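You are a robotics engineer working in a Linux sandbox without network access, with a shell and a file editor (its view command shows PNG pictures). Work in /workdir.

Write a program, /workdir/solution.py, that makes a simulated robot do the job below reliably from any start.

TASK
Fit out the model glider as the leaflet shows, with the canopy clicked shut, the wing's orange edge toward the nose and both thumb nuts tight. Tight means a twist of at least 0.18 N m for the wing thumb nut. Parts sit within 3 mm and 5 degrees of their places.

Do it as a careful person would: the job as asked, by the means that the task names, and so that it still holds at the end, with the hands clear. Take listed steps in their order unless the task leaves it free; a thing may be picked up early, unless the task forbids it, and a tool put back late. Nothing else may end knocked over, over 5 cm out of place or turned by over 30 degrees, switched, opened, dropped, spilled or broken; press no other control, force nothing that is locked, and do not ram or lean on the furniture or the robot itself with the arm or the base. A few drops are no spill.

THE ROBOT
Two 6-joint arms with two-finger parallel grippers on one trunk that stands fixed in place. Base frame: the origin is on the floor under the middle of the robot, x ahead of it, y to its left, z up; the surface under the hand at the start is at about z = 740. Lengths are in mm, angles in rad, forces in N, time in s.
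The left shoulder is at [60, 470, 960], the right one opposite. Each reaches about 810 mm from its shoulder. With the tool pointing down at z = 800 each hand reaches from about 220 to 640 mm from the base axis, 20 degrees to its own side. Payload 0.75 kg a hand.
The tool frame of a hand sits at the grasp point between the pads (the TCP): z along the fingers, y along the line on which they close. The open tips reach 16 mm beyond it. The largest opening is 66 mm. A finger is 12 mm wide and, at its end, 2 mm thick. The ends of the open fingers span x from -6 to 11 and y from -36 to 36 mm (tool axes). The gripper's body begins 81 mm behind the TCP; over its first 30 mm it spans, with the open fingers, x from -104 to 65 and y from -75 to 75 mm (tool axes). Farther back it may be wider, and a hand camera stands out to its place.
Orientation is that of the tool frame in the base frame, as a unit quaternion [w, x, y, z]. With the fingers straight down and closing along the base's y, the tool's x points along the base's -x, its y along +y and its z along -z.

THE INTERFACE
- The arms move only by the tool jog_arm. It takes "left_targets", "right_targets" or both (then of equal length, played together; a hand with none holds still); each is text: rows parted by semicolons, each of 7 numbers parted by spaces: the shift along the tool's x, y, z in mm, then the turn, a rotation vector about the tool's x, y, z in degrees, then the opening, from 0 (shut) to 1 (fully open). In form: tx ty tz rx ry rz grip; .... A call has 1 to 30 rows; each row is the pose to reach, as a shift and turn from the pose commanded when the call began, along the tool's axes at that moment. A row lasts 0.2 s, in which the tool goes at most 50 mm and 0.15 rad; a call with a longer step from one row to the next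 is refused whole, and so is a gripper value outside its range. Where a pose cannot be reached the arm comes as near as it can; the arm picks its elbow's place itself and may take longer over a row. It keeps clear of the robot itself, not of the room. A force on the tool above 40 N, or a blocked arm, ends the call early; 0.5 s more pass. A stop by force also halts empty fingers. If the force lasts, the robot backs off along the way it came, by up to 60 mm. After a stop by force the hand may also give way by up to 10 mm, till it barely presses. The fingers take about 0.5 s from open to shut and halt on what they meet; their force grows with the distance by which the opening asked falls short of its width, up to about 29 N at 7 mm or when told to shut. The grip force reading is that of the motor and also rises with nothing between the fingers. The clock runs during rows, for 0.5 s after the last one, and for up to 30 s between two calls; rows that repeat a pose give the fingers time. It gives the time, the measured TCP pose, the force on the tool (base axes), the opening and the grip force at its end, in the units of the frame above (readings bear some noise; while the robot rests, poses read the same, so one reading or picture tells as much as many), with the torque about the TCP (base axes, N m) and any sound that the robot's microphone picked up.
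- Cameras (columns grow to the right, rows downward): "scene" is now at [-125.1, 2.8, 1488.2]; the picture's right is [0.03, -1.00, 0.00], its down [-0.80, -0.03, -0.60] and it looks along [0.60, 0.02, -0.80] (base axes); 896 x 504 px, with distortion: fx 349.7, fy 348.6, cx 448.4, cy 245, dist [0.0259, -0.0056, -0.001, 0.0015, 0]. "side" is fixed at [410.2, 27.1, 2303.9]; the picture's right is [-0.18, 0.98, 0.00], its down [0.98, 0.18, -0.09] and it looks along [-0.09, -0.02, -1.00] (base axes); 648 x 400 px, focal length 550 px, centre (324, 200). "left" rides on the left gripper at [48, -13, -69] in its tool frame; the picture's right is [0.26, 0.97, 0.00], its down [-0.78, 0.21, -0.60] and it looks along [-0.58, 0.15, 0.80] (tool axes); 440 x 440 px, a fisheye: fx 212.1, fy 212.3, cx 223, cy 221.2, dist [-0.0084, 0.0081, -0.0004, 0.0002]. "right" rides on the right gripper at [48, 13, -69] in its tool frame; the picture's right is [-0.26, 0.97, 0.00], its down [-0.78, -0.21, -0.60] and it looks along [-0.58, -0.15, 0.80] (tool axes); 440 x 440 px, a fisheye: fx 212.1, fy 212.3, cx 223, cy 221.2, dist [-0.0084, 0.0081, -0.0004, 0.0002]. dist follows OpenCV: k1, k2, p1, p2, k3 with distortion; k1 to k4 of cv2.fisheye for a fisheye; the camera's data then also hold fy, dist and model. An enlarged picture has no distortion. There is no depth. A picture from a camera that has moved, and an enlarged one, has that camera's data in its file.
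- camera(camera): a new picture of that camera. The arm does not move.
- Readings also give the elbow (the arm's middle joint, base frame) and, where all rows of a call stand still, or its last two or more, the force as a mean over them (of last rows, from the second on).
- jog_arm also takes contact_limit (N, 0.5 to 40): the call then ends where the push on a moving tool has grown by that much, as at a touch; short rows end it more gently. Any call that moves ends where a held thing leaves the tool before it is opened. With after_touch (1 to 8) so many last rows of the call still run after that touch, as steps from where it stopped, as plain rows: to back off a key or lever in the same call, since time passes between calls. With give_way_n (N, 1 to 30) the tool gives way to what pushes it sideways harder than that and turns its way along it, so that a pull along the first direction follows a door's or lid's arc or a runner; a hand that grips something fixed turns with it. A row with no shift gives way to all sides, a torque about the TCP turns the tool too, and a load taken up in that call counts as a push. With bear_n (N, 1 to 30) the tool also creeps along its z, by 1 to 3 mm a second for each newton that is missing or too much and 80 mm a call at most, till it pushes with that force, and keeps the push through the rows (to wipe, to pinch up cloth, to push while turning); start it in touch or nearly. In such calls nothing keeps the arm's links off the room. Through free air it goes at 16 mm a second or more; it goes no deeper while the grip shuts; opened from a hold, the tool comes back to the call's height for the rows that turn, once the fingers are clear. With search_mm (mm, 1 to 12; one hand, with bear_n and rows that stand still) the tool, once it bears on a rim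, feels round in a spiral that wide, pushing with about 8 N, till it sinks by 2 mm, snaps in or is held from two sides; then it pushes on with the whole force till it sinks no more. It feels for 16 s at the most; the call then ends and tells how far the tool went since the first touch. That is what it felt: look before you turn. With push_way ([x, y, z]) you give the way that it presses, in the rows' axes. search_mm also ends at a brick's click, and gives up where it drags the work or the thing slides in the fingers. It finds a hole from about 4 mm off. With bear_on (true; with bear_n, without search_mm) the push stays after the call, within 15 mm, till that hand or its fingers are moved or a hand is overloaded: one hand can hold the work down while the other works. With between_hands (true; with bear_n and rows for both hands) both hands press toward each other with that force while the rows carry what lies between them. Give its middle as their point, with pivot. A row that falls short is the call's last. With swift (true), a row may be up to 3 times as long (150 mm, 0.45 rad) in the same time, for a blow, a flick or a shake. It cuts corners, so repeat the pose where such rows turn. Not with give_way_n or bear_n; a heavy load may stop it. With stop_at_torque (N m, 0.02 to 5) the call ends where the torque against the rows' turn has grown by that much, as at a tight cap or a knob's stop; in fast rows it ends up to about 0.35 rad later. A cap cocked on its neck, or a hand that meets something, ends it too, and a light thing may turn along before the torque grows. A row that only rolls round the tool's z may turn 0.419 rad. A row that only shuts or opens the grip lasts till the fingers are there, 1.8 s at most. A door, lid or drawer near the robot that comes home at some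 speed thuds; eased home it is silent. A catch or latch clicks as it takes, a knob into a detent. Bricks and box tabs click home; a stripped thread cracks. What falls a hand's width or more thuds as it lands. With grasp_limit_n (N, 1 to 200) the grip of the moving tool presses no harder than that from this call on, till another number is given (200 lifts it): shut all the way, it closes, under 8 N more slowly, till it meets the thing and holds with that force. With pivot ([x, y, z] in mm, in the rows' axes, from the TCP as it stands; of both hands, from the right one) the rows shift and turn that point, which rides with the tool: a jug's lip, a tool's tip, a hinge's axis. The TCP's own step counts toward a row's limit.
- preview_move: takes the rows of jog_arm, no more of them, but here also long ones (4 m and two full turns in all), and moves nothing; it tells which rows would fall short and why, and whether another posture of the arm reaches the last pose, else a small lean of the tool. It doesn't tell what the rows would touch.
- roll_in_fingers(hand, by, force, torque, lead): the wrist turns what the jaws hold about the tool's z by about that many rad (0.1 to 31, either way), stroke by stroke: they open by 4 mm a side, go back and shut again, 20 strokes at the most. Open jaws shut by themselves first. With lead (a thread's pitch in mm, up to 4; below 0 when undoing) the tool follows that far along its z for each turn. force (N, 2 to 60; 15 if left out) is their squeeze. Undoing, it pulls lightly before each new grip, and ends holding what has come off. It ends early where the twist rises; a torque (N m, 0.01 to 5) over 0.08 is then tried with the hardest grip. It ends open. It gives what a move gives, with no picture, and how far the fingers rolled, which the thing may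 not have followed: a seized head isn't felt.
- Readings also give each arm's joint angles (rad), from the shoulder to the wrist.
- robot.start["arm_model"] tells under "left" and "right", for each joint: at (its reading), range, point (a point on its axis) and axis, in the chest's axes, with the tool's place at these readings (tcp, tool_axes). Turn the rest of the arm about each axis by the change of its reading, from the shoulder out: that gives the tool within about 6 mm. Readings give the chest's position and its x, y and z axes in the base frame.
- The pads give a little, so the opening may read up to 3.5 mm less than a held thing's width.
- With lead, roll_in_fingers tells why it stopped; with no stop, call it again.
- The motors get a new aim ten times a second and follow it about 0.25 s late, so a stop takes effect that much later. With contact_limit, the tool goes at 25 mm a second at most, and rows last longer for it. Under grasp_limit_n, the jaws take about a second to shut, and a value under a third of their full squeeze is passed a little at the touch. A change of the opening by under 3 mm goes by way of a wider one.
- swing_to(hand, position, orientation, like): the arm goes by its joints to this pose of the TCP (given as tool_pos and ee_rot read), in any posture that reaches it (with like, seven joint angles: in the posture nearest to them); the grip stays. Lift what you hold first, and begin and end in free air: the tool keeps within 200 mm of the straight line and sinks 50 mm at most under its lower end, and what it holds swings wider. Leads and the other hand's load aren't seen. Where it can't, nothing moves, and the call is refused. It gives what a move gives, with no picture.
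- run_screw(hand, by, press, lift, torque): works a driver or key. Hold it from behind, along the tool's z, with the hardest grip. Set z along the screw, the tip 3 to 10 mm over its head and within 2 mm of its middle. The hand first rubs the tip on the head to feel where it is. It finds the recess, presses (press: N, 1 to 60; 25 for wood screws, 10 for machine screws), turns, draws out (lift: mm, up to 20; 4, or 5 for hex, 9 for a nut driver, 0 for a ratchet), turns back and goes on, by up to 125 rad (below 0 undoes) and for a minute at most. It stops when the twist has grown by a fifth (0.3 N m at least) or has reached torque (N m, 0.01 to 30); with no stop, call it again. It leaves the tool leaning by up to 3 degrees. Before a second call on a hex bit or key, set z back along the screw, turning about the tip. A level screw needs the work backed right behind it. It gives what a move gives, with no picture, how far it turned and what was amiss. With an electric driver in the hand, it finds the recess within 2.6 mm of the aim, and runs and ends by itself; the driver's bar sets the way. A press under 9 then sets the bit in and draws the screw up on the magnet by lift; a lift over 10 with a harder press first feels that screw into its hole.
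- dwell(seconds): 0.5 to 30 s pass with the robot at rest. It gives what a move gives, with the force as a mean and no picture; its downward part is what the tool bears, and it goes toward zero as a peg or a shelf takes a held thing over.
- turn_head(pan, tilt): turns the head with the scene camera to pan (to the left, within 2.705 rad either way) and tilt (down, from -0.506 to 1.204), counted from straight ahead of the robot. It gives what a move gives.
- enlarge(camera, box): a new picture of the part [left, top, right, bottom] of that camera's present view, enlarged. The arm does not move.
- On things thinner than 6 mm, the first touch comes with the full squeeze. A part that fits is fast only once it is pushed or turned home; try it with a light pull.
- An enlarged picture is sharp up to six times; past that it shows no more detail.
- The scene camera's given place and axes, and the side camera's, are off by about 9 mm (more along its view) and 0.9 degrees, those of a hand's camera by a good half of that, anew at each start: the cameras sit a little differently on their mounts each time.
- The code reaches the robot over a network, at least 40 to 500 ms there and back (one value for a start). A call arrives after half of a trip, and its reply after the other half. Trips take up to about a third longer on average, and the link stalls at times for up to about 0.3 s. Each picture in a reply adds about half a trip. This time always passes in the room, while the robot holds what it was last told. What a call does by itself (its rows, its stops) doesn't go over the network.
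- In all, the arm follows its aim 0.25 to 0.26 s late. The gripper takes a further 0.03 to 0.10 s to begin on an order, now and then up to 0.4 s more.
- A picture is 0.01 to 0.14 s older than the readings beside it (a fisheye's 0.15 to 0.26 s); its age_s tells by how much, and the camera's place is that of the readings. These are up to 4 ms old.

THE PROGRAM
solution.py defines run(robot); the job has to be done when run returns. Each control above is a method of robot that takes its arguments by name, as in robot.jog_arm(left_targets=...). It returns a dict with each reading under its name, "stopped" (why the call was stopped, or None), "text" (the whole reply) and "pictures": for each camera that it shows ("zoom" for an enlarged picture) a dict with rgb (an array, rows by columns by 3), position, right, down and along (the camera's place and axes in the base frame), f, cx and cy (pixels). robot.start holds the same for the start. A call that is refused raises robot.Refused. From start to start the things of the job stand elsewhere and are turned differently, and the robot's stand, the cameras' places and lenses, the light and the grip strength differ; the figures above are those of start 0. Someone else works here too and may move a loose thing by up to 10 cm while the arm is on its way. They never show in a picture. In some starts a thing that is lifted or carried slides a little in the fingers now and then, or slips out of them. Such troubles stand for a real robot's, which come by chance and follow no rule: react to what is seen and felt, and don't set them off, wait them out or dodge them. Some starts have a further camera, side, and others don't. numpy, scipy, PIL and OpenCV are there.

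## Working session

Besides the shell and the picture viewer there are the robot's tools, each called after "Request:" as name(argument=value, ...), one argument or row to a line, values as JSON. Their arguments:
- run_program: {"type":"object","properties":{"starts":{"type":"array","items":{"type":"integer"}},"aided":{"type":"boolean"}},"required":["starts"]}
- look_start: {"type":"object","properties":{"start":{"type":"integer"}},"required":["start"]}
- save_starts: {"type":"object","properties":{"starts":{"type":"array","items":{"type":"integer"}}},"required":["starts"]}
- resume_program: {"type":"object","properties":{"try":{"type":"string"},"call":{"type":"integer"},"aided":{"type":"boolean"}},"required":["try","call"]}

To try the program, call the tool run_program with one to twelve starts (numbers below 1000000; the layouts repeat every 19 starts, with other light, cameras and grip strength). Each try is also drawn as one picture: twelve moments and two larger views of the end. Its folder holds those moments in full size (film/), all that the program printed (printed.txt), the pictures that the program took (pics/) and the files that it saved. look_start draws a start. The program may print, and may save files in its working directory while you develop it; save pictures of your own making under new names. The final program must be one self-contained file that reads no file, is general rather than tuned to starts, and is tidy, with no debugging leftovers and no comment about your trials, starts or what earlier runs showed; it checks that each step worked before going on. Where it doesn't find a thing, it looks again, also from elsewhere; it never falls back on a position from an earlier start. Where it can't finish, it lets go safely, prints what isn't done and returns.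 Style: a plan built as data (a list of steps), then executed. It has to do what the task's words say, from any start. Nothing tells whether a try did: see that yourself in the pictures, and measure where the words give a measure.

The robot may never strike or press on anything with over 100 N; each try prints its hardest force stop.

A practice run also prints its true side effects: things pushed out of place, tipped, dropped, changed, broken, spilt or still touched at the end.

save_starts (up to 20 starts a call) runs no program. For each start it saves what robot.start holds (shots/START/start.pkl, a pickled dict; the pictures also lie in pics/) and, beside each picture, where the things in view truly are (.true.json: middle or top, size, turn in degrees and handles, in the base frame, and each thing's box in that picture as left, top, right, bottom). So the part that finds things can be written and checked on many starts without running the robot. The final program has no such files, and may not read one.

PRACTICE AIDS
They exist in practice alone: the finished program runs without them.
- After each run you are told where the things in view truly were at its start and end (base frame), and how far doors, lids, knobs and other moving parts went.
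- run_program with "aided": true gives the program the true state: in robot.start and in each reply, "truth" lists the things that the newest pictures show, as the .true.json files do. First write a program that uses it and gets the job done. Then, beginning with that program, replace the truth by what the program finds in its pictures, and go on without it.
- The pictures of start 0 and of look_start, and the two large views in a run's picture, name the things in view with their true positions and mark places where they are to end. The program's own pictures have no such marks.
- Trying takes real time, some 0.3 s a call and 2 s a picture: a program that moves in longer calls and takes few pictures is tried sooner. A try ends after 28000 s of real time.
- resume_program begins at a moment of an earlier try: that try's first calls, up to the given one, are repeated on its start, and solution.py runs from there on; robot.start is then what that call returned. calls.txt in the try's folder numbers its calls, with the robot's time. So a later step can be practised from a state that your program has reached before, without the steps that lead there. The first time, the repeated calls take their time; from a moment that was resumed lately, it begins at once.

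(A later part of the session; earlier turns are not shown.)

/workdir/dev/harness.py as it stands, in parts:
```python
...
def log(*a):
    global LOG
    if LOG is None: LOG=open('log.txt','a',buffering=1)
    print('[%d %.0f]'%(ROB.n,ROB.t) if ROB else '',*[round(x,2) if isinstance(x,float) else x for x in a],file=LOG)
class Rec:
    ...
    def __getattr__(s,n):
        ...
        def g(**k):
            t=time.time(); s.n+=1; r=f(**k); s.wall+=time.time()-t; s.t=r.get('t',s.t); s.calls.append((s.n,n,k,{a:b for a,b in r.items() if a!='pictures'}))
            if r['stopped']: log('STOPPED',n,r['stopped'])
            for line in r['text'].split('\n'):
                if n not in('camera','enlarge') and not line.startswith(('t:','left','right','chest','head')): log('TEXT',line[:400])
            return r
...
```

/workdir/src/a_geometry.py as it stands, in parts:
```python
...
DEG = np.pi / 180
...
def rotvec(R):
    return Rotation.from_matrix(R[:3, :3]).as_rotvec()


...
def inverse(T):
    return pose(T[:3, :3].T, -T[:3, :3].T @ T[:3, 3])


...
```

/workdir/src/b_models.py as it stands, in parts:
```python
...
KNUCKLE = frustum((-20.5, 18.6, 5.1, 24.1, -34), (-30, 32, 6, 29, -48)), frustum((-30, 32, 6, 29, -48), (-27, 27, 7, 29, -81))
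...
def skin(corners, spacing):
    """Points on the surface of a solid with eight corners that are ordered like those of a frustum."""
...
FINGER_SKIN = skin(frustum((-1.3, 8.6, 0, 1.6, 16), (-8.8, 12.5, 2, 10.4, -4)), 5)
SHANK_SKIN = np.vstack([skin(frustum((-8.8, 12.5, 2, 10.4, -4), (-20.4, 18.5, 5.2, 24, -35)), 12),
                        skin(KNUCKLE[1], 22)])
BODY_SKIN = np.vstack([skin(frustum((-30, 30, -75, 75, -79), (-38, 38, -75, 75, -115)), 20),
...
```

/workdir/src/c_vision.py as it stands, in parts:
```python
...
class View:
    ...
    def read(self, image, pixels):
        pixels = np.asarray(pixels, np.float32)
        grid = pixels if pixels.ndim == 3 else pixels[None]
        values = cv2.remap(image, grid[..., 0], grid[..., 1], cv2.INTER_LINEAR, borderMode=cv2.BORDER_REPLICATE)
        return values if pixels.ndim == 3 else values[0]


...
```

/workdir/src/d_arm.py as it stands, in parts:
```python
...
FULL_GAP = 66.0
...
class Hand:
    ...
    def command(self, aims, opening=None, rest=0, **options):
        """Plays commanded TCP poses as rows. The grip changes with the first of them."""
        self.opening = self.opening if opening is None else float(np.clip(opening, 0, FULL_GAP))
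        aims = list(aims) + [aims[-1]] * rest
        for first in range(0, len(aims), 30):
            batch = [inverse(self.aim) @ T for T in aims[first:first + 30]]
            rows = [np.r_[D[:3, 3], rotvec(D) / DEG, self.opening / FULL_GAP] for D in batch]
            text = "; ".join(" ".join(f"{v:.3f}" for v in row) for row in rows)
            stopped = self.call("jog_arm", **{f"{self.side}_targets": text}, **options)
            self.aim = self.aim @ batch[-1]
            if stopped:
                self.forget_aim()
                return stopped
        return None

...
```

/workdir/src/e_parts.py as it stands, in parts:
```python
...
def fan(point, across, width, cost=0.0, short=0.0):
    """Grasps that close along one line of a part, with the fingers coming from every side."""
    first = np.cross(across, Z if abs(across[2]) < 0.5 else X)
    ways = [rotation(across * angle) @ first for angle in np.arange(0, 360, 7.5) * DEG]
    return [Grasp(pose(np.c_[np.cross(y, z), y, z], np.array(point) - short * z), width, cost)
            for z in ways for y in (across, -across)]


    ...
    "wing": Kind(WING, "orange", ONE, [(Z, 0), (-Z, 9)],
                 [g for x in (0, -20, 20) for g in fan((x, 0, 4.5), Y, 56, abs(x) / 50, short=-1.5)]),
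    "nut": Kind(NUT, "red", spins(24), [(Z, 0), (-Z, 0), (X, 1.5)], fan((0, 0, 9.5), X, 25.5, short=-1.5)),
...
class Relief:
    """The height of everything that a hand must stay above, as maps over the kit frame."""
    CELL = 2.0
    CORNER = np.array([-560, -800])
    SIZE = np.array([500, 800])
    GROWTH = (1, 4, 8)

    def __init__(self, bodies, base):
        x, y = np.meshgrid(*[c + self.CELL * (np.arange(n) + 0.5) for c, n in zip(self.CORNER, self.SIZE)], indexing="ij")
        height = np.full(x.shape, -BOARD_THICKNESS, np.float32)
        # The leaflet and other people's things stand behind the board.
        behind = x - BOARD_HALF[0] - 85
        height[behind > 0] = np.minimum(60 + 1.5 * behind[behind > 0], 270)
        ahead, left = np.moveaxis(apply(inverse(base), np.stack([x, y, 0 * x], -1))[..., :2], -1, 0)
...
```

```bash
cd /workdir; python3 - <<'E'
s=open('src/d_arm.py').read()
s=s.replace("""            batch = [inverse(self.aim) @ T for T in aims[first:first + 30]]
            rows = [np.r_[D[:3, 3], rotvec(D) / DEG, self.opening / FULL_GAP] for D in batch]
""","""            batch = aims[first:first + 30]
            rows = [np.r_[D[:3, 3], rotvec(D) / DEG, self.opening / FULL_GAP] for D in inverse(self.aim) @ batch]
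""").replace("self.aim = self.aim @ batch[-1]","self.aim = batch[-1]")
open('src/d_arm.py','w').write(s)
s=open('src/e_parts.py').read()
s=s.replace("for x in (0, -20, 20) for g in fan((x, 0, 4.5), Y, 56, abs(x) / 50,","for x in (0, -20, 20, -40, 40) for g in fan((x, 0, 4.5), Y, 56, (x / 35) ** 2,").replace("GROWTH = (1, 4, 8)","GROWTH = (1, 2, 6)")
open('src/e_parts.py','w').write(s)
s=open('src/b_models.py').read()
s=s.replace("""(-20.4, 18.5, 5.2, 24, -35)), 12),
                        skin(KNUCKLE[1], 22)])""","""(-20.4, 18.5, 5.2, 24, -35)), 10),
                        skin(KNUCKLE[1], 14)])""")
open('src/b_models.py','w').write(s)
E
python3 dev/build.py dev/harness.py dev/e5.py; for K in 0 19 27; do python3 dev/mock.py $K; grep -E "=====|route|wall|Error|Trouble" /tmp/mock_start$K/log.txt | tr '\n' ' ' | cut -c1-1200; echo; done
```

```text
[10 13] ===== ballast [10 13] route 0.42 left [-0.13  0.01 -0.99] 26 [38 47] ===== battery [38 47] route 0.19 left [ 0. -0. -1.] 26 [65 83] ===== logger [65 83] route 0.68 left [-0.26  0.01 -0.97] 26 [92 116] ===== canopy [92 116] route 0.05 left [-0.    0.13 -0.99] 40 [135 169] ===== nose [135 169] route 0.0 left [ 0.  0. -1.] 32 [171 218] wall 17.86 0.16 25.73 

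[10 13] ===== tailplane [10 13] route 0.25 right [ 0.  0. -1.] 46 [38 45] ===== fin [38 45] route 0.33 right [ 0. -0. -1.] 13 [65 76] ===== wing [65 76] route 1.64 right [ 0.    0.26 -0.97] 56 [104 131] ===== nut0 [104 131] route 0.07 right [-0.13  0.02 -0.99] 25.5 [132 165] ===== nut1 [132 165] route 0.29 right [ 0.19  0.18 -0.97] 25.5 [160 196] ===== sensor0 [160 196] route 0.17 right [ 0.  0. -1.] 17 [189 231] ===== sensor1 [192 236] wall 14.19 0.12 22.01 

[10 14] ===== tailplane [10 14] route 0.25 right [ 0.  0. -1.] 46 [38 49] ===== fin [38 49] route 0.33 right [ 0. -0. -1.] 13 [66 85] ===== wing [66 85] route 1.56 right [ 0.    0.38 -0.92] 56 [105 136] ===== nut0 [105 136] route 0.07 right [-0.06 -0.12 -0.99] 25.5 [133 169] ===== nut1 [133 169] route 0.35 right [-0.12  0.23 -0.97] 25.5 [163 210] ===== sensor0 [163 210] route 0.34 right [-0.11  0.07 -0.99] 17 [191 248] ===== sensor1 [191 248] route 1.94 right [-0.31 -0.52 -0.79] 17 [221 290] wall 21.18 0.15 32.8 
```

Request:
run_program(
  starts=[0,8,19,27],
)

```text
start 0: the program ran to its end; ended at 292 s after 178 calls; force stops 2, the hardest at 57 N; side effects: none; picture: runs/009_start0/film.png
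truly, at the start (base frame, mm): glider fuselage middle [405.0, -37.0, 801.0], turned -90.0 degrees; nose ballast middle [270.0, 368.0, 764.0], turned -4.0 degrees; model battery middle [305.0, 275.0, 764.0], turned -90.0 degrees; flight logger middle [257.0, 415.0, 752.0], turned -2.0 degrees; glider wing middle [295.0, -45.0, 766.0], turned 0.0 degrees; wingtip sensor middle [537.0, -527.0, 748.0], turned -58.0 degrees; wingtip sensor middle [338.0, -345.0, 770.0], turned 101.0 degrees; tailplane middle [435.0, -315.0, 766.0], turned -90.0 degrees; tail fin middle [470.0, -418.0, 789.0], turned -90.0 degrees; glider nose middle [485.0, 303.0, 786.0], turned 89.0 degrees; canopy middle [372.0, 337.0, 768.0], turned 92.0 degrees; wing thumb nut middle [328.0, -530.0, 747.0], turned -116.0 degrees; wing thumb nut middle [561.0, -388.0, 747.0], turned 29.0 degrees; glider kit board middle [395.0, -45.0, 771.0], turned -90.0 degrees; glider leaflet middle [726.0, -30.0, 873.0], turned -92.0 degrees
truly, at the end (base frame, mm): glider fuselage middle [401.0, -57.0, 801.0], turned -89.0 degrees; nose ballast middle [400.0, 67.0, 839.0], turned 90.0 degrees; flight logger middle [401.0, -6.0, 840.0], turned 91.0 degrees; glider wing middle [289.0, -45.0, 766.0], turned 1.0 degrees; wingtip sensor middle [537.0, -527.0, 748.0], turned -58.0 degrees; wingtip sensor middle [336.0, -344.0, 770.0], turned 101.0 degrees; tailplane middle [433.0, -313.0, 766.0], turned -89.0 degrees; tail fin middle [469.0, -415.0, 789.0], turned -89.0 degrees; glider nose middle [409.0, 162.0, 767.0], turned 172.0 degrees; canopy middle [400.0, 30.0, 843.0], turned -89.0 degrees; wing thumb nut middle [328.0, -530.0, 747.0], turned -116.0 degrees; wing thumb nut middle [561.0, -388.0, 747.0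], turned 29.0 degrees; test rod middle [570.0, -710.0, 930.0], turned 95.0 degrees; test rod middle [570.0, -770.0, 930.0], turned 96.0 degrees; test rod middle [570.0, -830.0, 930.0], turned 87.0 degrees

start 8: the program ran to its end; ended at 280 s after 174 calls; force stops 0; side effects: none; picture: runs/009_start8/film.png
truly, at the start (base frame, mm): glider fuselage middle [405.0, 13.0, 801.0], turned -90.0 degrees; nose ballast middle [264.0, 341.0, 764.0], turned 175.0 degrees; model battery middle [262.0, 422.0, 764.0], turned 100.0 degrees; flight logger middle [365.0, 359.0, 764.0], turned -100.0 degrees; glider wing middle [295.0, 5.0, 766.0], turned 0.0 degrees; wingtip sensor middle [319.0, -444.0, 758.0], turned -121.0 degrees; wingtip sensor middle [433.0, -391.0, 770.0], turned 149.0 degrees; tailplane middle [435.0, -265.0, 766.0], turned -90.0 degrees; tail fin middle [470.0, -368.0, 789.0], turned -90.0 degrees; glider nose middle [485.0, 353.0, 786.0], turned 89.0 degrees; canopy middle [391.0, 477.0, 756.0], turned -14.0 degrees; wing thumb nut middle [296.0, -281.0, 759.0], turned 169.0 degrees; wing thumb nut middle [405.0, -486.0, 747.0], turned 118.0 degrees; glider kit board middle [395.0, 5.0, 771.0], turned -90.0 degrees
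truly, at the end (base frame, mm): glider fuselage middle [406.0, -4.0, 801.0], turned -88.0 degrees; nose ballast middle [401.0, 120.0, 839.0], turned 92.0 degrees; model battery middle [403.0, 85.0, 839.0], turned -88.0 degrees; flight logger middle [404.0, 47.0, 839.0], turned 92.0 degrees; glider wing middle [295.0, 5.0, 766.0], turned 0.0 degrees; wingtip sensor middle [319.0, -444.0, 758.0], turned -121.0 degrees; wingtip sensor middle [433.0, -391.0, 770.0], turned 149.0 degrees; tailplane middle [435.0, -265.0, 766.0], turned -90.0 degrees; tail fin middle [470.0, -369.0, 789.0], turned -90.0 degrees; glider nose middle [410.0, 210.0, 767.0], turned 1.0 degrees; canopy middle [403.0, 79.0, 848.0], turned 92.0 degrees; wing thumb nut middle [296.0, -281.0, 759.0], turned 169.0 degrees; wing thumb nut middle [405.0, -486.0, 747.0], turned 118.0 degrees; test rod middle [570.0, -660.0, 930.0], turned 95.0 degrees; test rod middle [570.0, -720.0, 930.0], turned 96.0 degrees; test rod middle [570.0, -780.0, 930.0], turned 87.0 degrees

start 19: the program ran to its end; ended at 385 s after 193 calls; force stops 3, the hardest at 62 N; side effects: none; picture: runs/009_start19/film.png
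truly, at the start (base frame, mm): glider fuselage middle [405.0, -37.0, 801.0], turned -90.0 degrees; nose ballast middle [270.0, 368.0, 764.0], turned -4.0 degrees; model battery middle [305.0, 275.0, 764.0], turned -90.0 degrees; flight logger middle [257.0, 415.0, 752.0], turned -2.0 degrees; glider wing middle [295.0, -45.0, 766.0], turned 0.0 degrees; wingtip sensor middle [537.0, -527.0, 748.0], turned -58.0 degrees; wingtip sensor middle [338.0, -345.0, 770.0], turned 101.0 degrees; tailplane middle [435.0, -315.0, 766.0], turned -90.0 degrees; tail fin middle [470.0, -418.0, 789.0], turned -90.0 degrees; glider nose middle [485.0, 303.0, 786.0], turned 89.0 degrees; canopy middle [372.0, 337.0, 768.0], turned 92.0 degrees; wing thumb nut middle [328.0, -530.0, 747.0], turned -116.0 degrees; wing thumb nut middle [561.0, -388.0, 747.0], turned 29.0 degrees; glider kit board middle [395.0, -45.0, 771.0], turned -90.0 degrees; glider leaflet middle [726.0, -30.0, 873.0], turned -92.0 degrees
truly, at the end (base frame, mm): glider fuselage middle [405.0, -36.0, 801.0], turned -90.0 degrees; nose ballast middle [270.0, 368.0, 764.0], turned -4.0 degrees; model battery middle [305.0, 275.0, 764.0], turned -90.0 degrees; flight logger middle [257.0, 415.0, 752.0], turned -2.0 degrees; glider wing middle [415.0, -14.0, 838.0], turned -101.0 degrees; wingtip sensor middle [537.0, -527.0, 748.0], turned -58.0 degrees; wingtip sensor middle [242.0, -47.0, 748.0], turned 115.0 degrees; tailplane middle [405.0, -197.0, 831.0], turned -90.0 degrees; tail fin middle [405.0, -200.0, 872.0], turned -90.0 degrees; glider nose middle [485.0, 303.0, 785.0], turned 21.0 degrees; canopy middle [372.0, 337.0, 768.0], turned 92.0 degrees; wing thumb nut middle [328.0, -530.0, 747.0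], turned -116.0 degrees; wing thumb nut middle [420.0, -55.0, 839.0], turned 143.0 degrees; test rod middle [570.0, -710.0, 930.0], turned 95.0 degrees; test rod middle [570.0, -770.0, 930.0], turned 96.0 degrees; test rod middle [570.0, -830.0, 930.0], turned 87.0 degrees

start 27: the program ran to its end; ended at 436 s after 221 calls; force stops 3, the hardest at 62 N; side effects: none; picture: runs/009_start27/film.png
truly, at the start (base frame, mm): glider fuselage middle [405.0, 13.0, 801.0], turned -90.0 degrees; nose ballast middle [264.0, 341.0, 764.0], turned 175.0 degrees; model battery middle [262.0, 422.0, 764.0], turned 100.0 degrees; flight logger middle [365.0, 359.0, 764.0], turned -100.0 degrees; glider wing middle [295.0, 5.0, 766.0], turned 0.0 degrees; wingtip sensor middle [319.0, -444.0, 758.0], turned -121.0 degrees; wingtip sensor middle [433.0, -391.0, 770.0], turned 149.0 degrees; tailplane middle [435.0, -265.0, 766.0], turned -90.0 degrees; tail fin middle [470.0, -368.0, 789.0], turned -90.0 degrees; glider nose middle [485.0, 353.0, 786.0], turned 89.0 degrees; canopy middle [391.0, 477.0, 756.0], turned -14.0 degrees; wing thumb nut middle [296.0, -281.0, 759.0], turned 169.0 degrees; wing thumb nut middle [405.0, -486.0, 747.0], turned 118.0 degrees; glider kit board middle [395.0, 5.0, 771.0], turned -90.0 degrees
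truly, at the end (base frame, mm): glider fuselage middle [407.0, 12.0, 801.0], turned -89.0 degrees; nose ballast middle [264.0, 341.0, 764.0], turned 175.0 degrees; model battery middle [262.0, 422.0, 764.0], turned 100.0 degrees; flight logger middle [365.0, 359.0, 764.0], turned -100.0 degrees; glider wing middle [407.0, -1.0, 831.0], turned -88.0 degrees; wingtip sensor middle [255.0, 2.0, 846.0], turned -147.0 degrees; wingtip sensor middle [559.0, 13.0, 846.0], turned -33.0 degrees; tailplane middle [410.0, -149.0, 831.0], turned -89.0 degrees; tail fin middle [410.0, -152.0, 872.0], turned -89.0 degrees; glider nose middle [485.0, 353.0, 785.0], turned 10.0 degrees; canopy middle [391.0, 477.0, 756.0], turned -14.0 degrees; wing thumb nut middle [314.0, 75.0, 759.0], turned 68.0 degrees; wing thumb nut middle [405.0, -486.0, 747.0], turned 118.0 degrees; test rod middle [570.0, -660.0, 930.0], turned 95.0 degrees; test rod middle [570.0, -720.0, 930.0], turned 96.0 degrees; test rod middle [570.0, -780.0, 930.0], turned 87.0 degrees
```

```bash
cd /workdir; sed -E 's/ +/ /g; s/\[ /[/g' runs/009_start0/log.txt | cut -c1-210 | head -150
```

```text
[0 0] fingers 0.71
[0 0] look l d [-10.7 -18.37 2.11 -3.15 0.66 2.97] fus [-3.78 -0.49 -0.45] sup 0.51
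[0 0] fingers 0.64
[0 0] look r d [-7.86 -18. 1.56 1.84 1.49 3.64] fus [-0.96 0.32 -0.02] sup 0.61
[2 4] look l d [0.89 -4.62 0.41 0.58 0.4 0.77] fus [-0.97 -0.81 -0.04] sup 0.61
[5 8] fingers 0.63 [0.08 -0.5 -0.44 0.04 0.14 -0.06]
[5 8] look l d [1.25 2.33 -0.61 -0.1 0.07 0.14] fus [-0.72 -0.42 -0.07] sup 0.66
[7 13] look r d [-0.37 -1.64 0.72 0.04 0.9 -0.17] fus [-0.42 -0.02 0.03] sup 0.63
[10 16] fingers 0.5 [0.02 0.77 0.11 0.18 -0.34 0.08]
[10 16] look r d [-3.91 0.13 -0.2 -0.1 0.13 0.07] fus [-0.38 0.19 0.03] sup 0.71
[10 16] ===== ballast
[10 16] route 0.51 left [-0.13 0.01 -0.99] 26
[13 22] look l d [-0.15 0.42 0.04 0.06 0.13 0.01] fus [-0.38 0.19 0.03] sup 0.0
[13 22] refine ballast [0.06 -0.31 -1.17 -0.43 1.05 0.08] 0.54
[16 26] at grasp [0.55 -0.88 -0.62 -0.28 -0.31 -0.08] [-0.9 2.5 -5.8]
[17 28] gap 25.3 of 26 [0.2 -0.14 -1.03 -0.17 -0.2 -0.2 ] [0.2 0.7 -1.5]
[18 29] lifted 25.3 [-0.2 0.8 -6.8]
[21 35] look l d [0.85 -0.69 -0.35 -0.05 -0.02 0.17] fus [-0.34 0.34 0.01] sup 0.53 hold [0.37 -0.44 -1.32 -3.95 0.75 0.41] 0.74
[21 35] seen [-0.36 -3.78 10.53 -3.83 1.23 0.6 ]
[25 40] settled [-1.24 -0.25 11.06 0.03 0.56 0.36] [3.2 -3.5 -4.7]
[26 40] look l d [0.5 -0.15 0.34 -0.05 -0.1 0.03] fus [-0.29 0.35 0.04] sup 0.55 hold [0.52 -2.65 2.18 -3.45 0.79 0.31] 0.74
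[26 40] seen [0.31 -4.9 13.53 -3.39 1.3 0.76]
[30 46] settled [-0.23 0.1 8.3 -0.37 0.14 -0.25] [9.7 -12.2 -3.9]
[31 49] down [0.8 -0.71 7.8 -0.13 -0.41 0.08] [-5.2 6.9 7.2]
[32 49] look l d [-0.48 0.02 -0.22 0.01 0.12 0.06] fus [-0.24 0.44 -0.02] sup 0.59 hold [-0.15 -1.41 1.19 -2.09 -0.02 -0.45] 0.66
[32 49] seen [0.56 -3.89 8.8 -2.22 -0.2 -0.23]
[33 55] STOPPED jog_arm stopped in row 3 (left hand): it sank and bears again, or is held from two sides; the commanded pose is now the measured one
[33 55] TEXT the left tool went since the first touch: [0.0, -3.3, -5.2]
[33 55] TEXT stopped in row 3 (left hand): it sank and bears again, or is held from two sides; the commanded pose is now the measured one
[33 55] searched [0.11 -6.01 3.68 -2.92 -0.22 -0.73] [-1.8 1. 7. ]
[34 55] look l d [0.16 0.09 -0.15 0. -0. 0.04] fus [-0.15 0.34 0.03] sup 0.61 hold [0.29 3.22 -2.02 6.03 -0.9 0.63] 0.67
[34 55] seen [0.79 -4.31 1.68 3.21 -0.96 -0.1 ]
[35 57] push [0.58 -2.59 1.51 3.12 -1.1 -0.12] [2.2 -2.4 3.1]
[36 58] push [0.71 -2.53 1.49 3.2 -1.18 -0.05] [2.5 -2.6 7. ]
[40 62] look l d [0.17 0.4 0.03 0.02 -0.06 -0. ] fus [-0.2 -2.13 -0.11] sup 0.59
[40 62] RESULT ballast [0.25 -1.03 0.85 -0.32 0.11 0.3 ] 0.76
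[40 62] ===== battery
[40 62] route 0.16 left [0. -0. -1.] 26
[42 70] look l d [-1.19 -0.11 0.05 -0.04 0.15 0.08] fus [-0.04 -1.83 -0.07] sup 0.58
[42 70] refine battery [-0.6 -0.83 -1.2 0.33 0.63 -0.36] 0.85
[45 74] at grasp [0.27 -0.55 0.51 0.13 0.12 0.02] [0.7 -0.3 3.1]
[46 76] gap 25.0 of 26 [1.09 -1.36 1.21 -0.12 -0.28 0.02] [-1.6 0.4 3.5]
[47 77] lifted 25.0 [-1.1 -0.4 -5.3]
[50 85] look l d [0.9 0.12 -0.18 -0.09 -0.08 0.13] fus [-0.2 -1.72 -0.05] sup 0.58 hold [0.51 2.53 1.2 1.45 0.9 0.34] 0.73
[50 85] seen [5.19 -1.8 26.05 0.76 0.1 0.5 ]
[54 90] settled [4.24 -2.87 19.13 -0.46 -1.03 0.29] [-4.7 4.7 -0.3]
[55 90] look l d [-0.27 0.37 -0.14 0.06 0.08 -0.03] fus [-0.18 -1.75 -0.05] sup 0.56 hold [0.22 0.02 -0.01 0.12 -0.41 -0.07] 0.85
[55 90] seen [5.07 -4.34 19.02 -0.35 -1.35 0.28]
[59 96] settled [-1.2 -0.01 9.96 0.4 0.69 -0.17] [-9.5 13. 0.1]
[60 98] down [1.2 -1.17 8.18 -0.1 -0.44 -0.02] [10.6 -12. -2.6]
[61 98] look l d [0.35 -0.05 0.05 -0.07 -0.05 0.05] fus [-0.18 -1.45 -0.12] sup 0.57 hold [-0.01 -0.04 0.59 0.21 0.35 -0.29] 0.8
[61 98] seen [2.24 -3.41 8.71 0.08 -0.02 -0.2 ]
[62 117] TEXT the left tool went since the first touch: [2.0, 4.7, -1.9]
[62 117] searched [7.09 0.26 5.56 -0.78 -2.38 0.53] [0.7 -0.8 8. ]
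[63 117] look l d [0.04 0.09 0.11 -0.04 0.01 0.06] fus [-0.09 -2.61 -0.62] sup 0.25 hold [-0.19 0.29 -0.03 1.01 0.37 0.29] 0.78
[63 117] seen [6.63 -0.02 5.44 0.18 -1.88 1.32]
[64 118] push [5.48 2.25 5.18 0.12 -1.9 1.68] [7.1 0.2 12.8]
[65 120] push [5.37 2.18 4.7 -0.04 -2.06 1.7 ] [4.9 1.6 14.8]
[66 121] push [5.27 2.18 3.6 -0.03 -2.07 1.7 ] [0.8 6.6 15.6]
[70 125] look l d [0.14 0.02 0.04 -0.04 0. -0.02] fus [2.86 -3.11 -1.92] sup 0.66
[70 125] RESULT battery [-0.78 -4.01 10.17 -2.02 -0.8 2.05] 0.49
[70 125] ===== logger
[70 125] route 0.78 left [-0.26 0.01 -0.97] 26
[72 129] look l d [-0.38 0.8 -0.21 0.14 0.17 -0.03] fus [2.86 -3.11 -1.92] sup 0.0
[72 129] refine logger [-0.11 0.59 -1.43 -0.27 0.99 0.58] 0.78
[73 132] STOPPED jog_arm stopped in row 4 (left hand): the force on the tool passed its limit at 57 N (the readings are from after the stop); the commanded pose is now the measured one
[73 132] TEXT stops so far: 1, the hardest at 57 N
[73 132] TEXT stopped in row 4 (left hand): the force on the tool passed its limit at 57 N (the readings are from after the stop); the commanded pose is now the measured one
[74 133] STOPPED jog_arm stopped in row 2 (left hand): the force on the tool passed its limit at 46 N (the readings are from after the stop); the commanded pose is now the measured one
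[74 133] TEXT stops so far: 2, the hardest at 57 N
[74 133] TEXT stopped in row 2 (left hand): the force on the tool passed its limit at 46 N (the readings are from after the stop); the commanded pose is now the measured one
[75 134] TEXT stops so far: 2, the hardest at 57 N
[75 134] at grasp [-0.24 2.18 -2.18 0.28 0.37 0.4 ] [-6.1 -0.4 3.1]
[76 135] TEXT stops so far: 2, the hardest at 57 N
[76 135] gap 23.0 of 26 [-1.09 1.73 -1.86 0.16 0.6 0.3 ] [-3.6 0.2 2.4]
[77 137] TEXT stops so far: 2, the hardest at 57 N
[77 137] lifted 23.0 [-0.6 -0.5 -4.9]
[78 142] TEXT stops so far: 2, the hardest at 57 N
[79 143] TEXT stops so far: 2, the hardest at 57 N
[80 143] look l d [0.67 -0.02 0.34 -0.1 -0.06 0.1 ] fus [2.94 -3.1 -1.93] sup 0.63 hold [-0.29 1.9 5.02 1.26 1.14 0.04] 0.65
[80 143] seen [1.72 -1.75 27.95 1.02 0.14 -0.13]
[81 145] TEXT stops so far: 2, the hardest at 57 N
[82 146] TEXT stops so far: 2, the hardest at 57 N
[83 147] TEXT stops so far: 2, the hardest at 57 N
[84 148] TEXT stops so far: 2, the hardest at 57 N
[84 148] settled [-0.2 -0.2 12.57 -0.21 0.15 -0.18] [-2.3 0.7 2.6]
[85 148] look l d [0.45 -0.23 0.25 -0.08 -0.09 0.03] fus [2.93 -3.04 -2.01] sup 0.59 hold [0.24 0.92 -3.65 -2.32 -0.31 0.04] 0.74
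[85 148] seen [0.59 -1. 8.93 -2.52 -0.16 -0.11]
[86 150] TEXT stops so far: 2, the hardest at 57 N
[87 152] TEXT stops so far: 2, the hardest at 57 N
[88 153] TEXT stops so far: 2, the hardest at 57 N
[89 154] TEXT stops so far: 2, the hardest at 57 N
[89 154] settled [-1.23 0.77 5.41 0.06 0.3 0.27] [8. -8.4 -2.8]
[90 156] TEXT stops so far: 2, the hardest at 57 N
[90 156] down [-0.18 0.61 5.69 0.74 -0.71 -0.52] [-8.1 9.6 -1.5]
[91 156] look l d [-0.19 -0.01 -0.05 -0.01 0.05 0.02] fus [2.83 -3.16 -1.95] sup 0.59 hold [0.58 3.28 -2.33 6.78 0.37 0.1 ] 0.81
[91 156] seen [0.78 2.34 3.52 7.52 -0.23 -0.52]
[92 158] TEXT stops so far: 2, the hardest at 57 N
[92 158] push [0.44 3.91 3.39 7.51 -0.29 -0.67] [-9.5 11.4 0.5]
[93 159] TEXT stops so far: 2, the hardest at 57 N
[93 159] push [0.54 3.81 2.78 7.51 -0.29 -0.67] [-12.4 15.2 2.8]
[94 160] TEXT stops so far: 2, the hardest at 57 N
[94 160] push [0.63 3.72 1.37 7.52 -0.26 -0.5 ] [-10.2 12.1 4.4]
[95 161] TEXT stops so far: 2, the hardest at 57 N
[96 163] TEXT stops so far: 2, the hardest at 57 N
[97 164] TEXT stops so far: 2, the hardest at 57 N
[98 164] look l d [0.11 0.27 -0.29 0.04 -0.01 -0.04] fus [3.26 -2.95 -2.01] sup 0.59
[98 164] RESULT logger [0.06 0.31 0.41 0.33 0.62 0.75] 0.67
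[98 164] ===== canopy
[98 164] route 0.05 left [-0. 0.13 -0.99] 40
[99 171] TEXT stops so far: 2, the hardest at 57 N
[100 171] look l d [-0.49 -0.22 -0.03 -0.05 0.11 -0.13] fus [3.18 -2.95 -1.94] sup 0.6
[100 171] refine canopy [-0.46 -0.2 -0.86 -0.02 1.11 -0.46] 0.92
[101 173] TEXT stops so far: 2, the hardest at 57 N
[102 174] TEXT stops so far: 2, the hardest at 57 N
[103 175] TEXT stops so far: 2, the hardest at 57 N
[103 175] at grasp [1.41 -0.9 0.97 -0.47 -0.46 -0.27] [2.2 -1.3 -4.1]
[104 177] TEXT stops so far: 2, the hardest at 57 N
[104 177] gap 39.3 of 40 [1.08 -1.72 0.97 -0.46 -0.46 -0.12] [3. -2. -0.6]
[105 178] TEXT stops so far: 2, the hardest at 57 N
[105 178] lifted 39.3 [-0.3 0.5 -5.4]
[106 185] TEXT stops so far: 2, the hardest at 57 N
[107 186] TEXT stops so far: 2, the hardest at 57 N
[108 186] look l d [0.46 0.33 -0.2 -0.03 -0. 0.13] fus [3.36 -2.95 -2.05] sup 0.7 hold [0.26 1.57 1.58 0.13 1.82 0. ] 0.94
[108 186] seen [1.04 -0.76 24.23 -0.22 0.8 0.08]
[109 188] TEXT stops so far: 2, the hardest at 57 N
[110 189] TEXT stops so far: 2, the hardest at 57 N
[111 190] TEXT stops so far: 2, the hardest at 57 N
[112 191] TEXT stops so far: 2, the hardest at 57 N
[112 191] settled [-0.4 -1.22 11.6 -0.38 0.24 0.49] [6.6 -5.5 -0.9]
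[113 191] look l d [0.41 0.62 -0. -0. 0.03 0.07] fus [3.41 -3.25 -2.13] sup 0.7 hold [-0.02 0.05 -0.02 0.03 0.13 -0.01] 0.93
[113 191] seen [0.03 -2.12 11.47 -0.29 0.55 0.61]
[114 193] TEXT stops so far: 2, the hardest at 57 N
[115 194] TEXT stops so far: 2, the hardest at 57 N
[116 195] TEXT stops so far: 2, the hardest at 57 N
[117 196] TEXT stops so far: 2, the hardest at 57 N
[117 196] settled [0.71 1.45 12.91 0.44 -0.16 -0.02] [-6.2 7.9 -2.5]
[118 198] TEXT stops so far: 2, the hardest at 57 N
[118 198] down [0.97 0.17 9.78 0.02 -0.55 0.12] [-2.4 3.2 1.3]
[119 198] look l d [0.02 0.2 -0.08 -0.01 0.05 0.02] fus [3.5 -3.36 -2.11] sup 0.69 hold [0.02 0.11 -0.02 -0.07 -0.03 -0.02] 0.93
[119 198] seen [1.53 -1.38 9.95 -0.04 -0.39 0.03]
[120 213] STOPPED jog_arm stopped in row 3 (left hand): it sank and bears again, or is held from two sides; the commanded pose is now the measured one
[120 213] TEXT the left tool went since the first touch: [-3.4, 4.2, -8.7]
[120 213] TEXT heard: snap
[120 213] TEXT stops so far: 2, the hardest at 57 N
[120 213] TEXT stopped in row 3 (left hand): it sank and bears again, or is held from two sides; the commanded pose is now the measured one
[120 213] searched [-1.82 3.05 -0.98 -1.14 0.26 0.31] [0.4 0.3 7.9]
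[121 213] look l d [-0.06 0.07 -0.39 -0.03 0.04 0.02] fus [3.48 -3.21 -1.67] sup 0.71 hold [0.11 0.32 0.36 1.02 -0.22 0.16] 0.94
[121 213] seen [-0.38 1.52 -0.77 -0.12 0.14 0.09]
[122 215] TEXT stops so far: 2, the hardest at 57 N
```

```bash
cd /workdir; sed -i "s/'chest','head'))/'chest','head','stop'))/" dev/harness.py; cat > dev/lg.sh <<'E'
#!/bin/bash
grep -v -E "TEXT stop" /workdir/runs/$1/log.txt | sed -E 's/ +/ /g; s/\[ /[/g; s/ \]/]/g; s/([0-9]\.[0-9])[0-9]/\1/g; s/-?0\.0/0/g; s/\. / /g; s/\.\]/]/g; s/; the commanded pose is now the measured one/; CMD=M/; s/jog_arm stopped in //; s/ \(the readings are from after the stop\)//'
E
chmod +x dev/lg.sh; dev/lg.sh 009_start0 | sed -n '/^\[122 /,$p' | cut -c1-170; echo; dev/lg.sh 009_start27 | sed -n '/===== tailplane/,$p' | grep -v "look . d" | cut -c1-330
```

```text
[122 215] push [-0.8 3.2 -0.9 -0.1 0 0] [5.4 -4.7 5.7]
[126 219] look l d [0 -0.1 0.5 0 0 -0.1] fus [2.8 -2.2 -1.8] sup 0.6
[126 219] RESULT canopy [0.1 0.2 -1.0 0.9 -0.7 0] 0.9
[129 223] press 8 [2.1 -2.4 15.8] [3.2 -3.6 2.4]
[130 225] press 5 [1.4 -2.1 13.6] [1.3 -2.1 2.8]
[131 226] press 2 [1.4 -0.8 9.2] [3.5 -4.4 2.3]
[132 227] press -1 [2.2 -2.0 9.9] [-7.3 8.3 0.1]
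[133 229] press -4 [2.6 -3.1 6.5] [0.3 -1.8 3.2]
[134 230] press -7 [0.8 -0.7 2.7] [-6.2 6 2.2]
[135 232] press -10 [2.5 -2.2 2.6] [2 -3.2 7.1]
[136 233] press -13 [2.8 -2.5 2.5] [1.6 -2.9 9.4]
[137 235] press -16 [3.4 -3.3 2.4] [0.7 -1.4 11.6]
[138 237] press -19 [3.7 -3.7 2.4] [-2.3 2.1 11.5]
[139 237] look l d [-0.1 0.2 0.1 0 0 0] fus [3.0 -2.1 -1.7] sup 0.6
[142 240] look l d [-0 0 -0.1 0 0 0] fus [3.0 -2.3 -1.8] sup 0.6
[142 240] ===== nose
[142 240] route 0 left [0 0 -1] 32
[144 244] look l d [-0.2 0.1 0 0 0 -0.1] fus [3.0 -2.3 -1.8] sup 0
[144 244] refine nose [0.1 0.1 -0.6 0 0 0] 0.8
[147 248] at grasp [-0.9 0.1 1.1 0 0 0] [7.6 -2.5 -1.6]
[148 249] gap 30.8 of 32 [0.4 0 1.8 -0.2 -0.1 0] [4.6 -1.7 -0.4]
[149 251] pull 4 [-0.7 -0.2 -1.1 -0.4 0 -0.1] [9.9 -5.7 -7.8]
[150 252] pull 10 [-1.0 0 -1.1 -0.8 -0.5 -0.6] [14.2 -9.7 -10.9]
[151 254] pull 30 [-3.0 18.4 -0.7 -1.0 -0.5 -0.9] [15.8 -10.4 -12.4]
[152 256] lifted 28.7 [2.7 -0.5 -4.2]
[155 260] look l d [0.1 -1.3 0.8 -0.1 0 0] fus [3.0 -1.8 -1.8] sup 0.2 hold [0.7 3.7 0.3 4.6 -0.7 0.7] 0.3
[155 260] seen [5.2 27.6 11.2 3.2 -2.3 0.3]
[159 265] settled [3.0 30.6 -1.7 0.2 -0.1 0.3] [8.8 0.1 -0.3]
[160 265] look l d [-0.5 0 -0.8 0 0 -0.1] fus [3.0 -1.7 -1.7] sup 0.2 hold [0 -1.4 -2.6 7.9 0.6 -0.2] 0.4
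[160 265] seen [3.1 27.3 -5.0 8.2 0.6 0]
[164 270] settled [2.3 27.8 -0.8 0.1 -0.2 -0.2] [8.9 -1.3 -1.5]
[165 273] down [4.8 27.1 2.9 0.3 -0.1 0.3] [-6.6 10.7 -1.8]
[166 273] look l d [-0.2 0 -0.3 0 0 0] fus [3.1 -2.0 -1.7] sup 0.1 hold [0.2 0 -6.0 10.8 -0.3 0.2] 0.8
[166 273] seen [5.1 25.4 -3.2 11.2 -0.3 0.6]
[167 278] STOPPED row 3 (left hand): it sank and bears again, or is held from two sides; CMD=M
[167 278] TEXT the left tool went since the first touch: [-5.9, -19.0, 1.6]
[167 278] searched [0.4 7.4 -0.3 10.6 -1.1 1.1] [-4.8 10.8 1.3]
[168 278] look l d [0 -0.1 0.3 0 0 0] fus [3.7 0.2 -1.6] sup 0.1 hold [0 0.1 -0.3 0.3 0 0] 0.8
[168 278] seen [0.4 3.0 -0.5 11.0 -1.1 0.9]
[169 280] push [0 4.9 -0.3 11.0 -1.2 0.9] [-5.5 5.5 0.2]
[170 281] push [0.4 5.1 0 11.1 -1.2 1.1] [-7.5 8.4 1.2]
[171 282] push [1.4 4.6 -0.3 11.3 -1.2 1.1] [-8.1 10 1.6]
[175 286] look l d [-0.6 0 -0.5 0 0.1 0] fus [2.7 -1.0 -2.1] sup 0
[175 286] RESULT nose [-1.0 -0.1 0.6 -1.3 -0.1 -4.5] 0.3
[178 292] wall 633.4 619.8 15.0

[10 19] ===== tailplane
[10 19] route 0.2 right [0 0 -1] 46
[13 25] refine tailplane [0.5 0 0 0.2 0.1 0] 0.8
[14 28] at grasp [0.4 0.3 0.3 -0.2 -0.2 0.2] [1.1 0.9 3.1]
[15 30] gap 44.9 of 46 [0.4 0.5 1.1 -0.3 -0.2 0.2] [1.2 1.5 3.5]
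[16 31] lifted 44.9 [0.2 0.7 -5.6]
[19 36] seen [0.9 -1.3 26.7 -0.8 -0.3 0]
[23 42] settled [-2.0 1.8 25.4 0 0.4 0.1] [-1 -2.7 -4.2]
[24 42] seen [-2.0 1.7 25.1 0.1 0.4 0.1]
[28 48] settled [0 0.6 21.9 0 0 0.1] [0.1 0.4 -4.6]
[29 52] down [-0.5 0.1 14.1 0.5 0 -0.6] [1.1 1.8 3.4]
[30 52] seen [-0.3 0 13.9 0.2 0 -0.7]
[31 55] push [-0.4 0 11.5 0.2 0 -0.8] [-1.1 -0 2.7]
[32 56] push [-0.4 0.2 8.9 0.2 0 -0.8] [0.5 1.2 3.2]
[33 58] push [-0.5 0.1 5.7 0.2 0 -0.9] [0.9 1.5 3.2]
[34 59] push [-0.5 0.3 3.4 0.2 0 -0.9] [-0.4 0.4 3]
[35 61] push [-0.2 0 -0.1 0.2 0 -0.9] [0.7 1.1 3.2]
[39 66] RESULT tailplane [0 -0.2 -0.2 0.2 -0.1 -0.4] 0.8
[39 66] ===== fin
[39 66] route 0.3 right [0 -0 -1] 13
[41 71] refine fin [-0.2 0.2 -0.3 -0.3 0 0] 0.5
[44 76] at grasp [0.9 0.4 1.6 0.1 -0.3 0] [6.9 1.5 -2.2]
[45 78] gap 11.9 of 13 [0.5 1.4 2.3 0.1 0.1 0] [7.6 1.7 -1.2]
[46 79] lifted 11.9 [-0.3 -0.5 -4.7]
[49 84] seen [0.5 -0.4 20.9 0.8 -0.2 -0.3]
[53 90] settled [-0.6 1.1 15.8 -0.1 0 0.3] [0.9 -1.1 -4.9]
[54 90] seen [-0.7 2.2 15.6 0 -0.1 0.3]
[58 97] settled [1.3 0 13.4 -0.2 -0.2 0.3] [6.4 7.2 -0.7]
[59 100] down [-0.1 -0.9 6.7 0.1 -0 -0.3] [1 0.7 3.3]
[60 100] seen [-0.2 0.3 6.4 0.2 -0.2 -0.2]
[61 102] push [0 -0.6 3.9 0.3 0 -0.2] [1 0.8 3.4]
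[62 104] push [0 -0.6 2.0 0.2 0 -0.4] [1 0.9 3.3]
[63 105] push [0.2 -0.6 -0.9 0.2 0 -0.4] [1 1.1 4.8]
[67 111] RESULT fin [-0.2 0.1 -1.3 -0.1 0.5 0] 0.7
[67 111] ===== wing
[67 111] route 1.5 right [0 0.3 -0.9] 56
[70 120] refine wing [-0.6 0.7 1.4 0.3 0.6 0] 0.7
[73 126] at grasp [-0.3 0 0.9 0 0 0.3] [2.7 7.2 -3.3]
[74 128] gap 55.0 of 56 [-0.7 0.3 0.8 0 0.2 0.2] [2.7 5.2 -0.7]
[75 129] lifted 55.0 [-0.2 0.5 -7.2]
[79 143] seen [-0.3 -0.4 28.9 -0.1 0.9 0]
[83 149] settled [-2.6 1.3 26.3 -0.1 0.3 0.3] [0.2 2 -4.4]
[84 149] seen [-4.1 2.1 25.8 0 0.2 0.5]
[88 156] settled [-2.7 2.0 25.2 0.1 -0.1 0.3] [6 12.8 -2.9]
[89 160] down [-0.8 3.4 25.0 0.7 -0.4 0] [-0.6 2.3 9.3]
[90 160] seen [-2.0 4 24.3 0.8 -0.4 0]
[91 178] STOPPED row 3 (right hand): it sank and bears again, or is held from two sides; CMD=M
[91 178] TEXT the right tool went since the first touch: [1.2, -2.8, -23.6]
[91 178] searched [0.5 -0.6 1.7 -0.1 -0.6 -1.0] [-0.1 0.4 7.7]
[92 178] seen [-0.5 0.3 0.9 0.1 -0.5 -0.9]
[96 184] RESULT wing [0.8 0 0 -0.2 0.5 0] 0.7
[99 189] press 8 [0.5 2.9 18.5] [0 -1.4 2.7]
[100 191] press 5 [0.8 0.6 11.4] [-4.5 -7.2 1.4]
[101 193] press 2 [1.6 3.2 10.5] [-1 -2.7 2.1]
[102 195] press -1 [2.5 2.8 8.8] [0 1 3.1]
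[103 196] press -4 [2.5 3.3 6.2] [1.1 0.8 2.6]
[107 200] ===== nut0
[107 200] route 0 right [0 -0.1 -0.9] 25.5
[109 206] refine nut [0.1 0.4 -0.7 1.2 -1.0 -2.9] 0.7
[112 212] at grasp [-0.2 -0.4 1.3 -0.1 0.1 0] [0.3 -0.1 3.1]
[113 213] gap 23.1 of 25.5 [-0.7 -0.6 1.7 -0.3 0.2 -0.1] [1.4 0.4 3.3]
[114 215] lifted 23.1 [-0.1 0.2 -5.8]
[117 222] seen [0.1 3.4 34.8 1.4 -2.9 -0.2]
[121 228] settled [-2.7 0.2 17.7 -0.5 -0.1 0.4] [-0.4 -2.2 -3.2]
[122 228] seen [-4.1 0.4 18.2 -0.7 -0.9 0.6]
[126 234] settled [0.9 1.2 22.9 0.2 -0.2 0.4] [-6.7 -9.5 -2]
[127 236] down [1.2 1.8 16.3 0.5 -0.7 0.4] [4.1 5.1 1.6]
[128 236] seen [-0.1 1.7 16.0 0.7 -0.7 0.6]
[129 258] STOPPED roll_in_fingers the grip shut on nothing
[129 258] TEXT fingers rolled: 5.26
[129 258] TEXT strokes: 2
[129 258] rolled [-2.0 4.7 15 -1.6 -3.2 36.3] [1.9 2.9 1.6] 0
[130 260] STOPPED roll_in_fingers the jaws are shut, and hold nothing
[130 260] TEXT fingers rolled: 0
[130 260] TEXT strokes: 0
[130 260] rolled [-2.0 4.7 14.7 -1.6 -3.2 36.3] [1.7 2.7 1.6] 0
[131 263] STOPPED roll_in_fingers the jaws are shut, and hold nothing
[131 263] TEXT fingers rolled: 0
[131 263] TEXT strokes: 0
[131 263] rolled [-2.1 4.4 14.4 -1.8 -3.1 36.3] [1.2 2.2 1.2] 0
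[135 267] RESULT nut [1.1 -0.5 0 0.1 0.3 0] 0
[135 267] ===== nut1
[135 267] route 0.3 right [-0.1 0.2 -0.9] 25.5
[137 272] refine nut [0.5 -0.5 -0.7 -1.9 0.4 5.2] 0.7
[138 275] STOPPED row 4 (right hand): the force on the tool passed its limit at 59 N; CMD=M
[139 276] STOPPED row 2 (right hand): the force on the tool passed its limit at 62 N; CMD=M
[140 278] STOPPED row 2 (right hand): the force on the tool passed its limit at 60 N; CMD=M
[140 278] at grasp [-9.2 0.1 -31.9 0.2 1.7 1.4] [-1.9 1.2 2.5]
[141 279] gap 0 of 25.5 [-9.5 0.3 -31.9 0.2 1.7 1.4] [1.4 0.3 3.5]
[142 280] lifted 0 [-0.4 0.1 -4.7]
[145 287] seen [0 -5.2 23.5 -3.4 -0.7 -0.1]
[149 293] settled [2.8 -1.8 21.3 -0.3 -0.4 -0.4] [-6.7 -7.8 -2.5]
[150 293] seen [0.8 -9.8 22.4 0 -0.2 -0.5]
[154 300] settled [-1.2 -2.1 17.1 -0.3 0.4 0.2] [-3.7 -3.7 -2.7]
[155 303] down [-0.7 -1.0 10.4 -0.3 -0.5 0.5] [2.4 2.1 2.8]
[156 303] seen [-2.1 -1.8 9.6 0 -0.4 0.6]
[157 306] STOPPED roll_in_fingers the jaws are shut, and hold nothing
[157 306] TEXT fingers rolled: 0
[157 306] TEXT strokes: 0
[157 306] rolled [-1.4 -1.6 9.3 -0.2 -0.4 0.4] [2.2 1.8 2.2] 0
[158 309] STOPPED roll_in_fingers the jaws are shut, and hold nothing
[158 309] TEXT fingers rolled: 0
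[158 309] TEXT strokes: 0
[158 309] rolled [-1.6 -1.7 8.8 -0.4 -0.4 0.4] [1.4 1.3 2] 0
[159 311] STOPPED roll_in_fingers the jaws are shut, and hold nothing
[159 311] TEXT fingers rolled: 0
[159 311] TEXT strokes: 0
[159 311] rolled [-1.9 -1.8 8.6 -0.4 -0.4 0.4] [0.6 0.2 1.6] 0
[163 316] RESULT nut [1.0 1.8 -2.0 -0.5 0.3 0] 0.1
[163 316] ===== sensor0
[163 316] route 0.3 right [-0.1 0 -0.9] 17
[165 321] refine sensor [0.2 -0.1 -0.7 0.1 0.4 -0.1] 0.4
[168 326] at grasp [-1.0 1 0 0.2 0.1 0] [5.6 0.6 -1.1]
[169 327] gap 15.8 of 17 [0.6 1.0 0.2 0.2 0 0] [4 0.3 -0.6]
[170 329] lifted 15.8 [-0.2 -0.8 -6.3]
[173 336] seen [0 -0.5 22.1 1.7 -0.2 1.4]
[177 342] settled [0.4 1.0 12.7 0 0 0] [-1.4 -1.8 -2.5]
[178 342] seen [-0.3 0.3 12.6 0.3 -0.1 0.5]
[182 348] settled [-0.8 0.7 10.4 0.4 0.1 0] [0.1 1.4 2.1]
[183 350] down [2.8 1.7 9.1 0.7 -0.7 0] [0.6 1.2 2.8]
[184 350] seen [2.2 0.8 8.5 0.6 -0.9 0.3]
[185 359] STOPPED row 3 (right hand): it sank and bears again, or is held from two sides; CMD=M
[185 359] TEXT the right tool went since the first touch: [-1.2, -1.6, -8.5]
[185 359] searched [2.4 0.7 -13.3 1.2 -1.3 -0.1] [0.4 2.3 7]
[186 359] seen [1.2 -1.5 -15.6 2.4 -1.2 1.0]
[190 364] RESULT sensor [-0.1 0 -4.9 -1.3 0.7 -0.4] 0.3
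[190 364] ===== sensor1
[190 364] route 1.8 right [-0.3 -0.5 -0.7] 17
[192 371] refine sensor [0.5 0.4 -0.2 0.2 -0.8 1.8] 0.4
[195 376] at grasp [0.9 0 1.1 0 -0.1 0.1] [-7.5 -3.6 2.6]
[196 378] gap 15.8 of 17 [-1.0 -0.5 1.0 -0.1 0.1 0.3] [-6.9 -2.6 3.1]
[197 380] lifted 15.8 [-0.4 -0.1 -5.7]
[201 389] seen [0.1 4.5 23.6 3.6 0 0.4]
[205 396] settled [-1.2 -2.5 9.8 -0.9 0.1 0.7] [-7.5 -5.2 -1.9]
[206 396] seen [-3.3 1.6 8.8 -0.1 0.1 1.1]
[210 402] settled [-2.0 3.1 11.9 0 -0.2 0.1] [13.6 9.8 -1.4]
[211 405] down [-0.8 1.1 9.5 0.7 0.2 0.2] [-6.7 -5.1 1.8]
[212 405] seen [-3.2 2.0 8.3 0.8 0.7 0]
[213 422] STOPPED row 3 (right hand): it sank and bears again, or is held from two sides; CMD=M
[213 422] TEXT the right tool went since the first touch: [1.1, 1.3, -3.4]
[213 422] searched [-0.6 7.2 -17.7 2.1 -0.4 0.3] [-1.9 -0.1 7.5]
[214 422] seen [0 7.8 -17.6 1.4 -1.5 0.5]
[218 428] RESULT sensor [0 3.0 -1.9 -0.8 0.1 -0.5] 0.5
[221 435] wall 894.1 875.4 20
```

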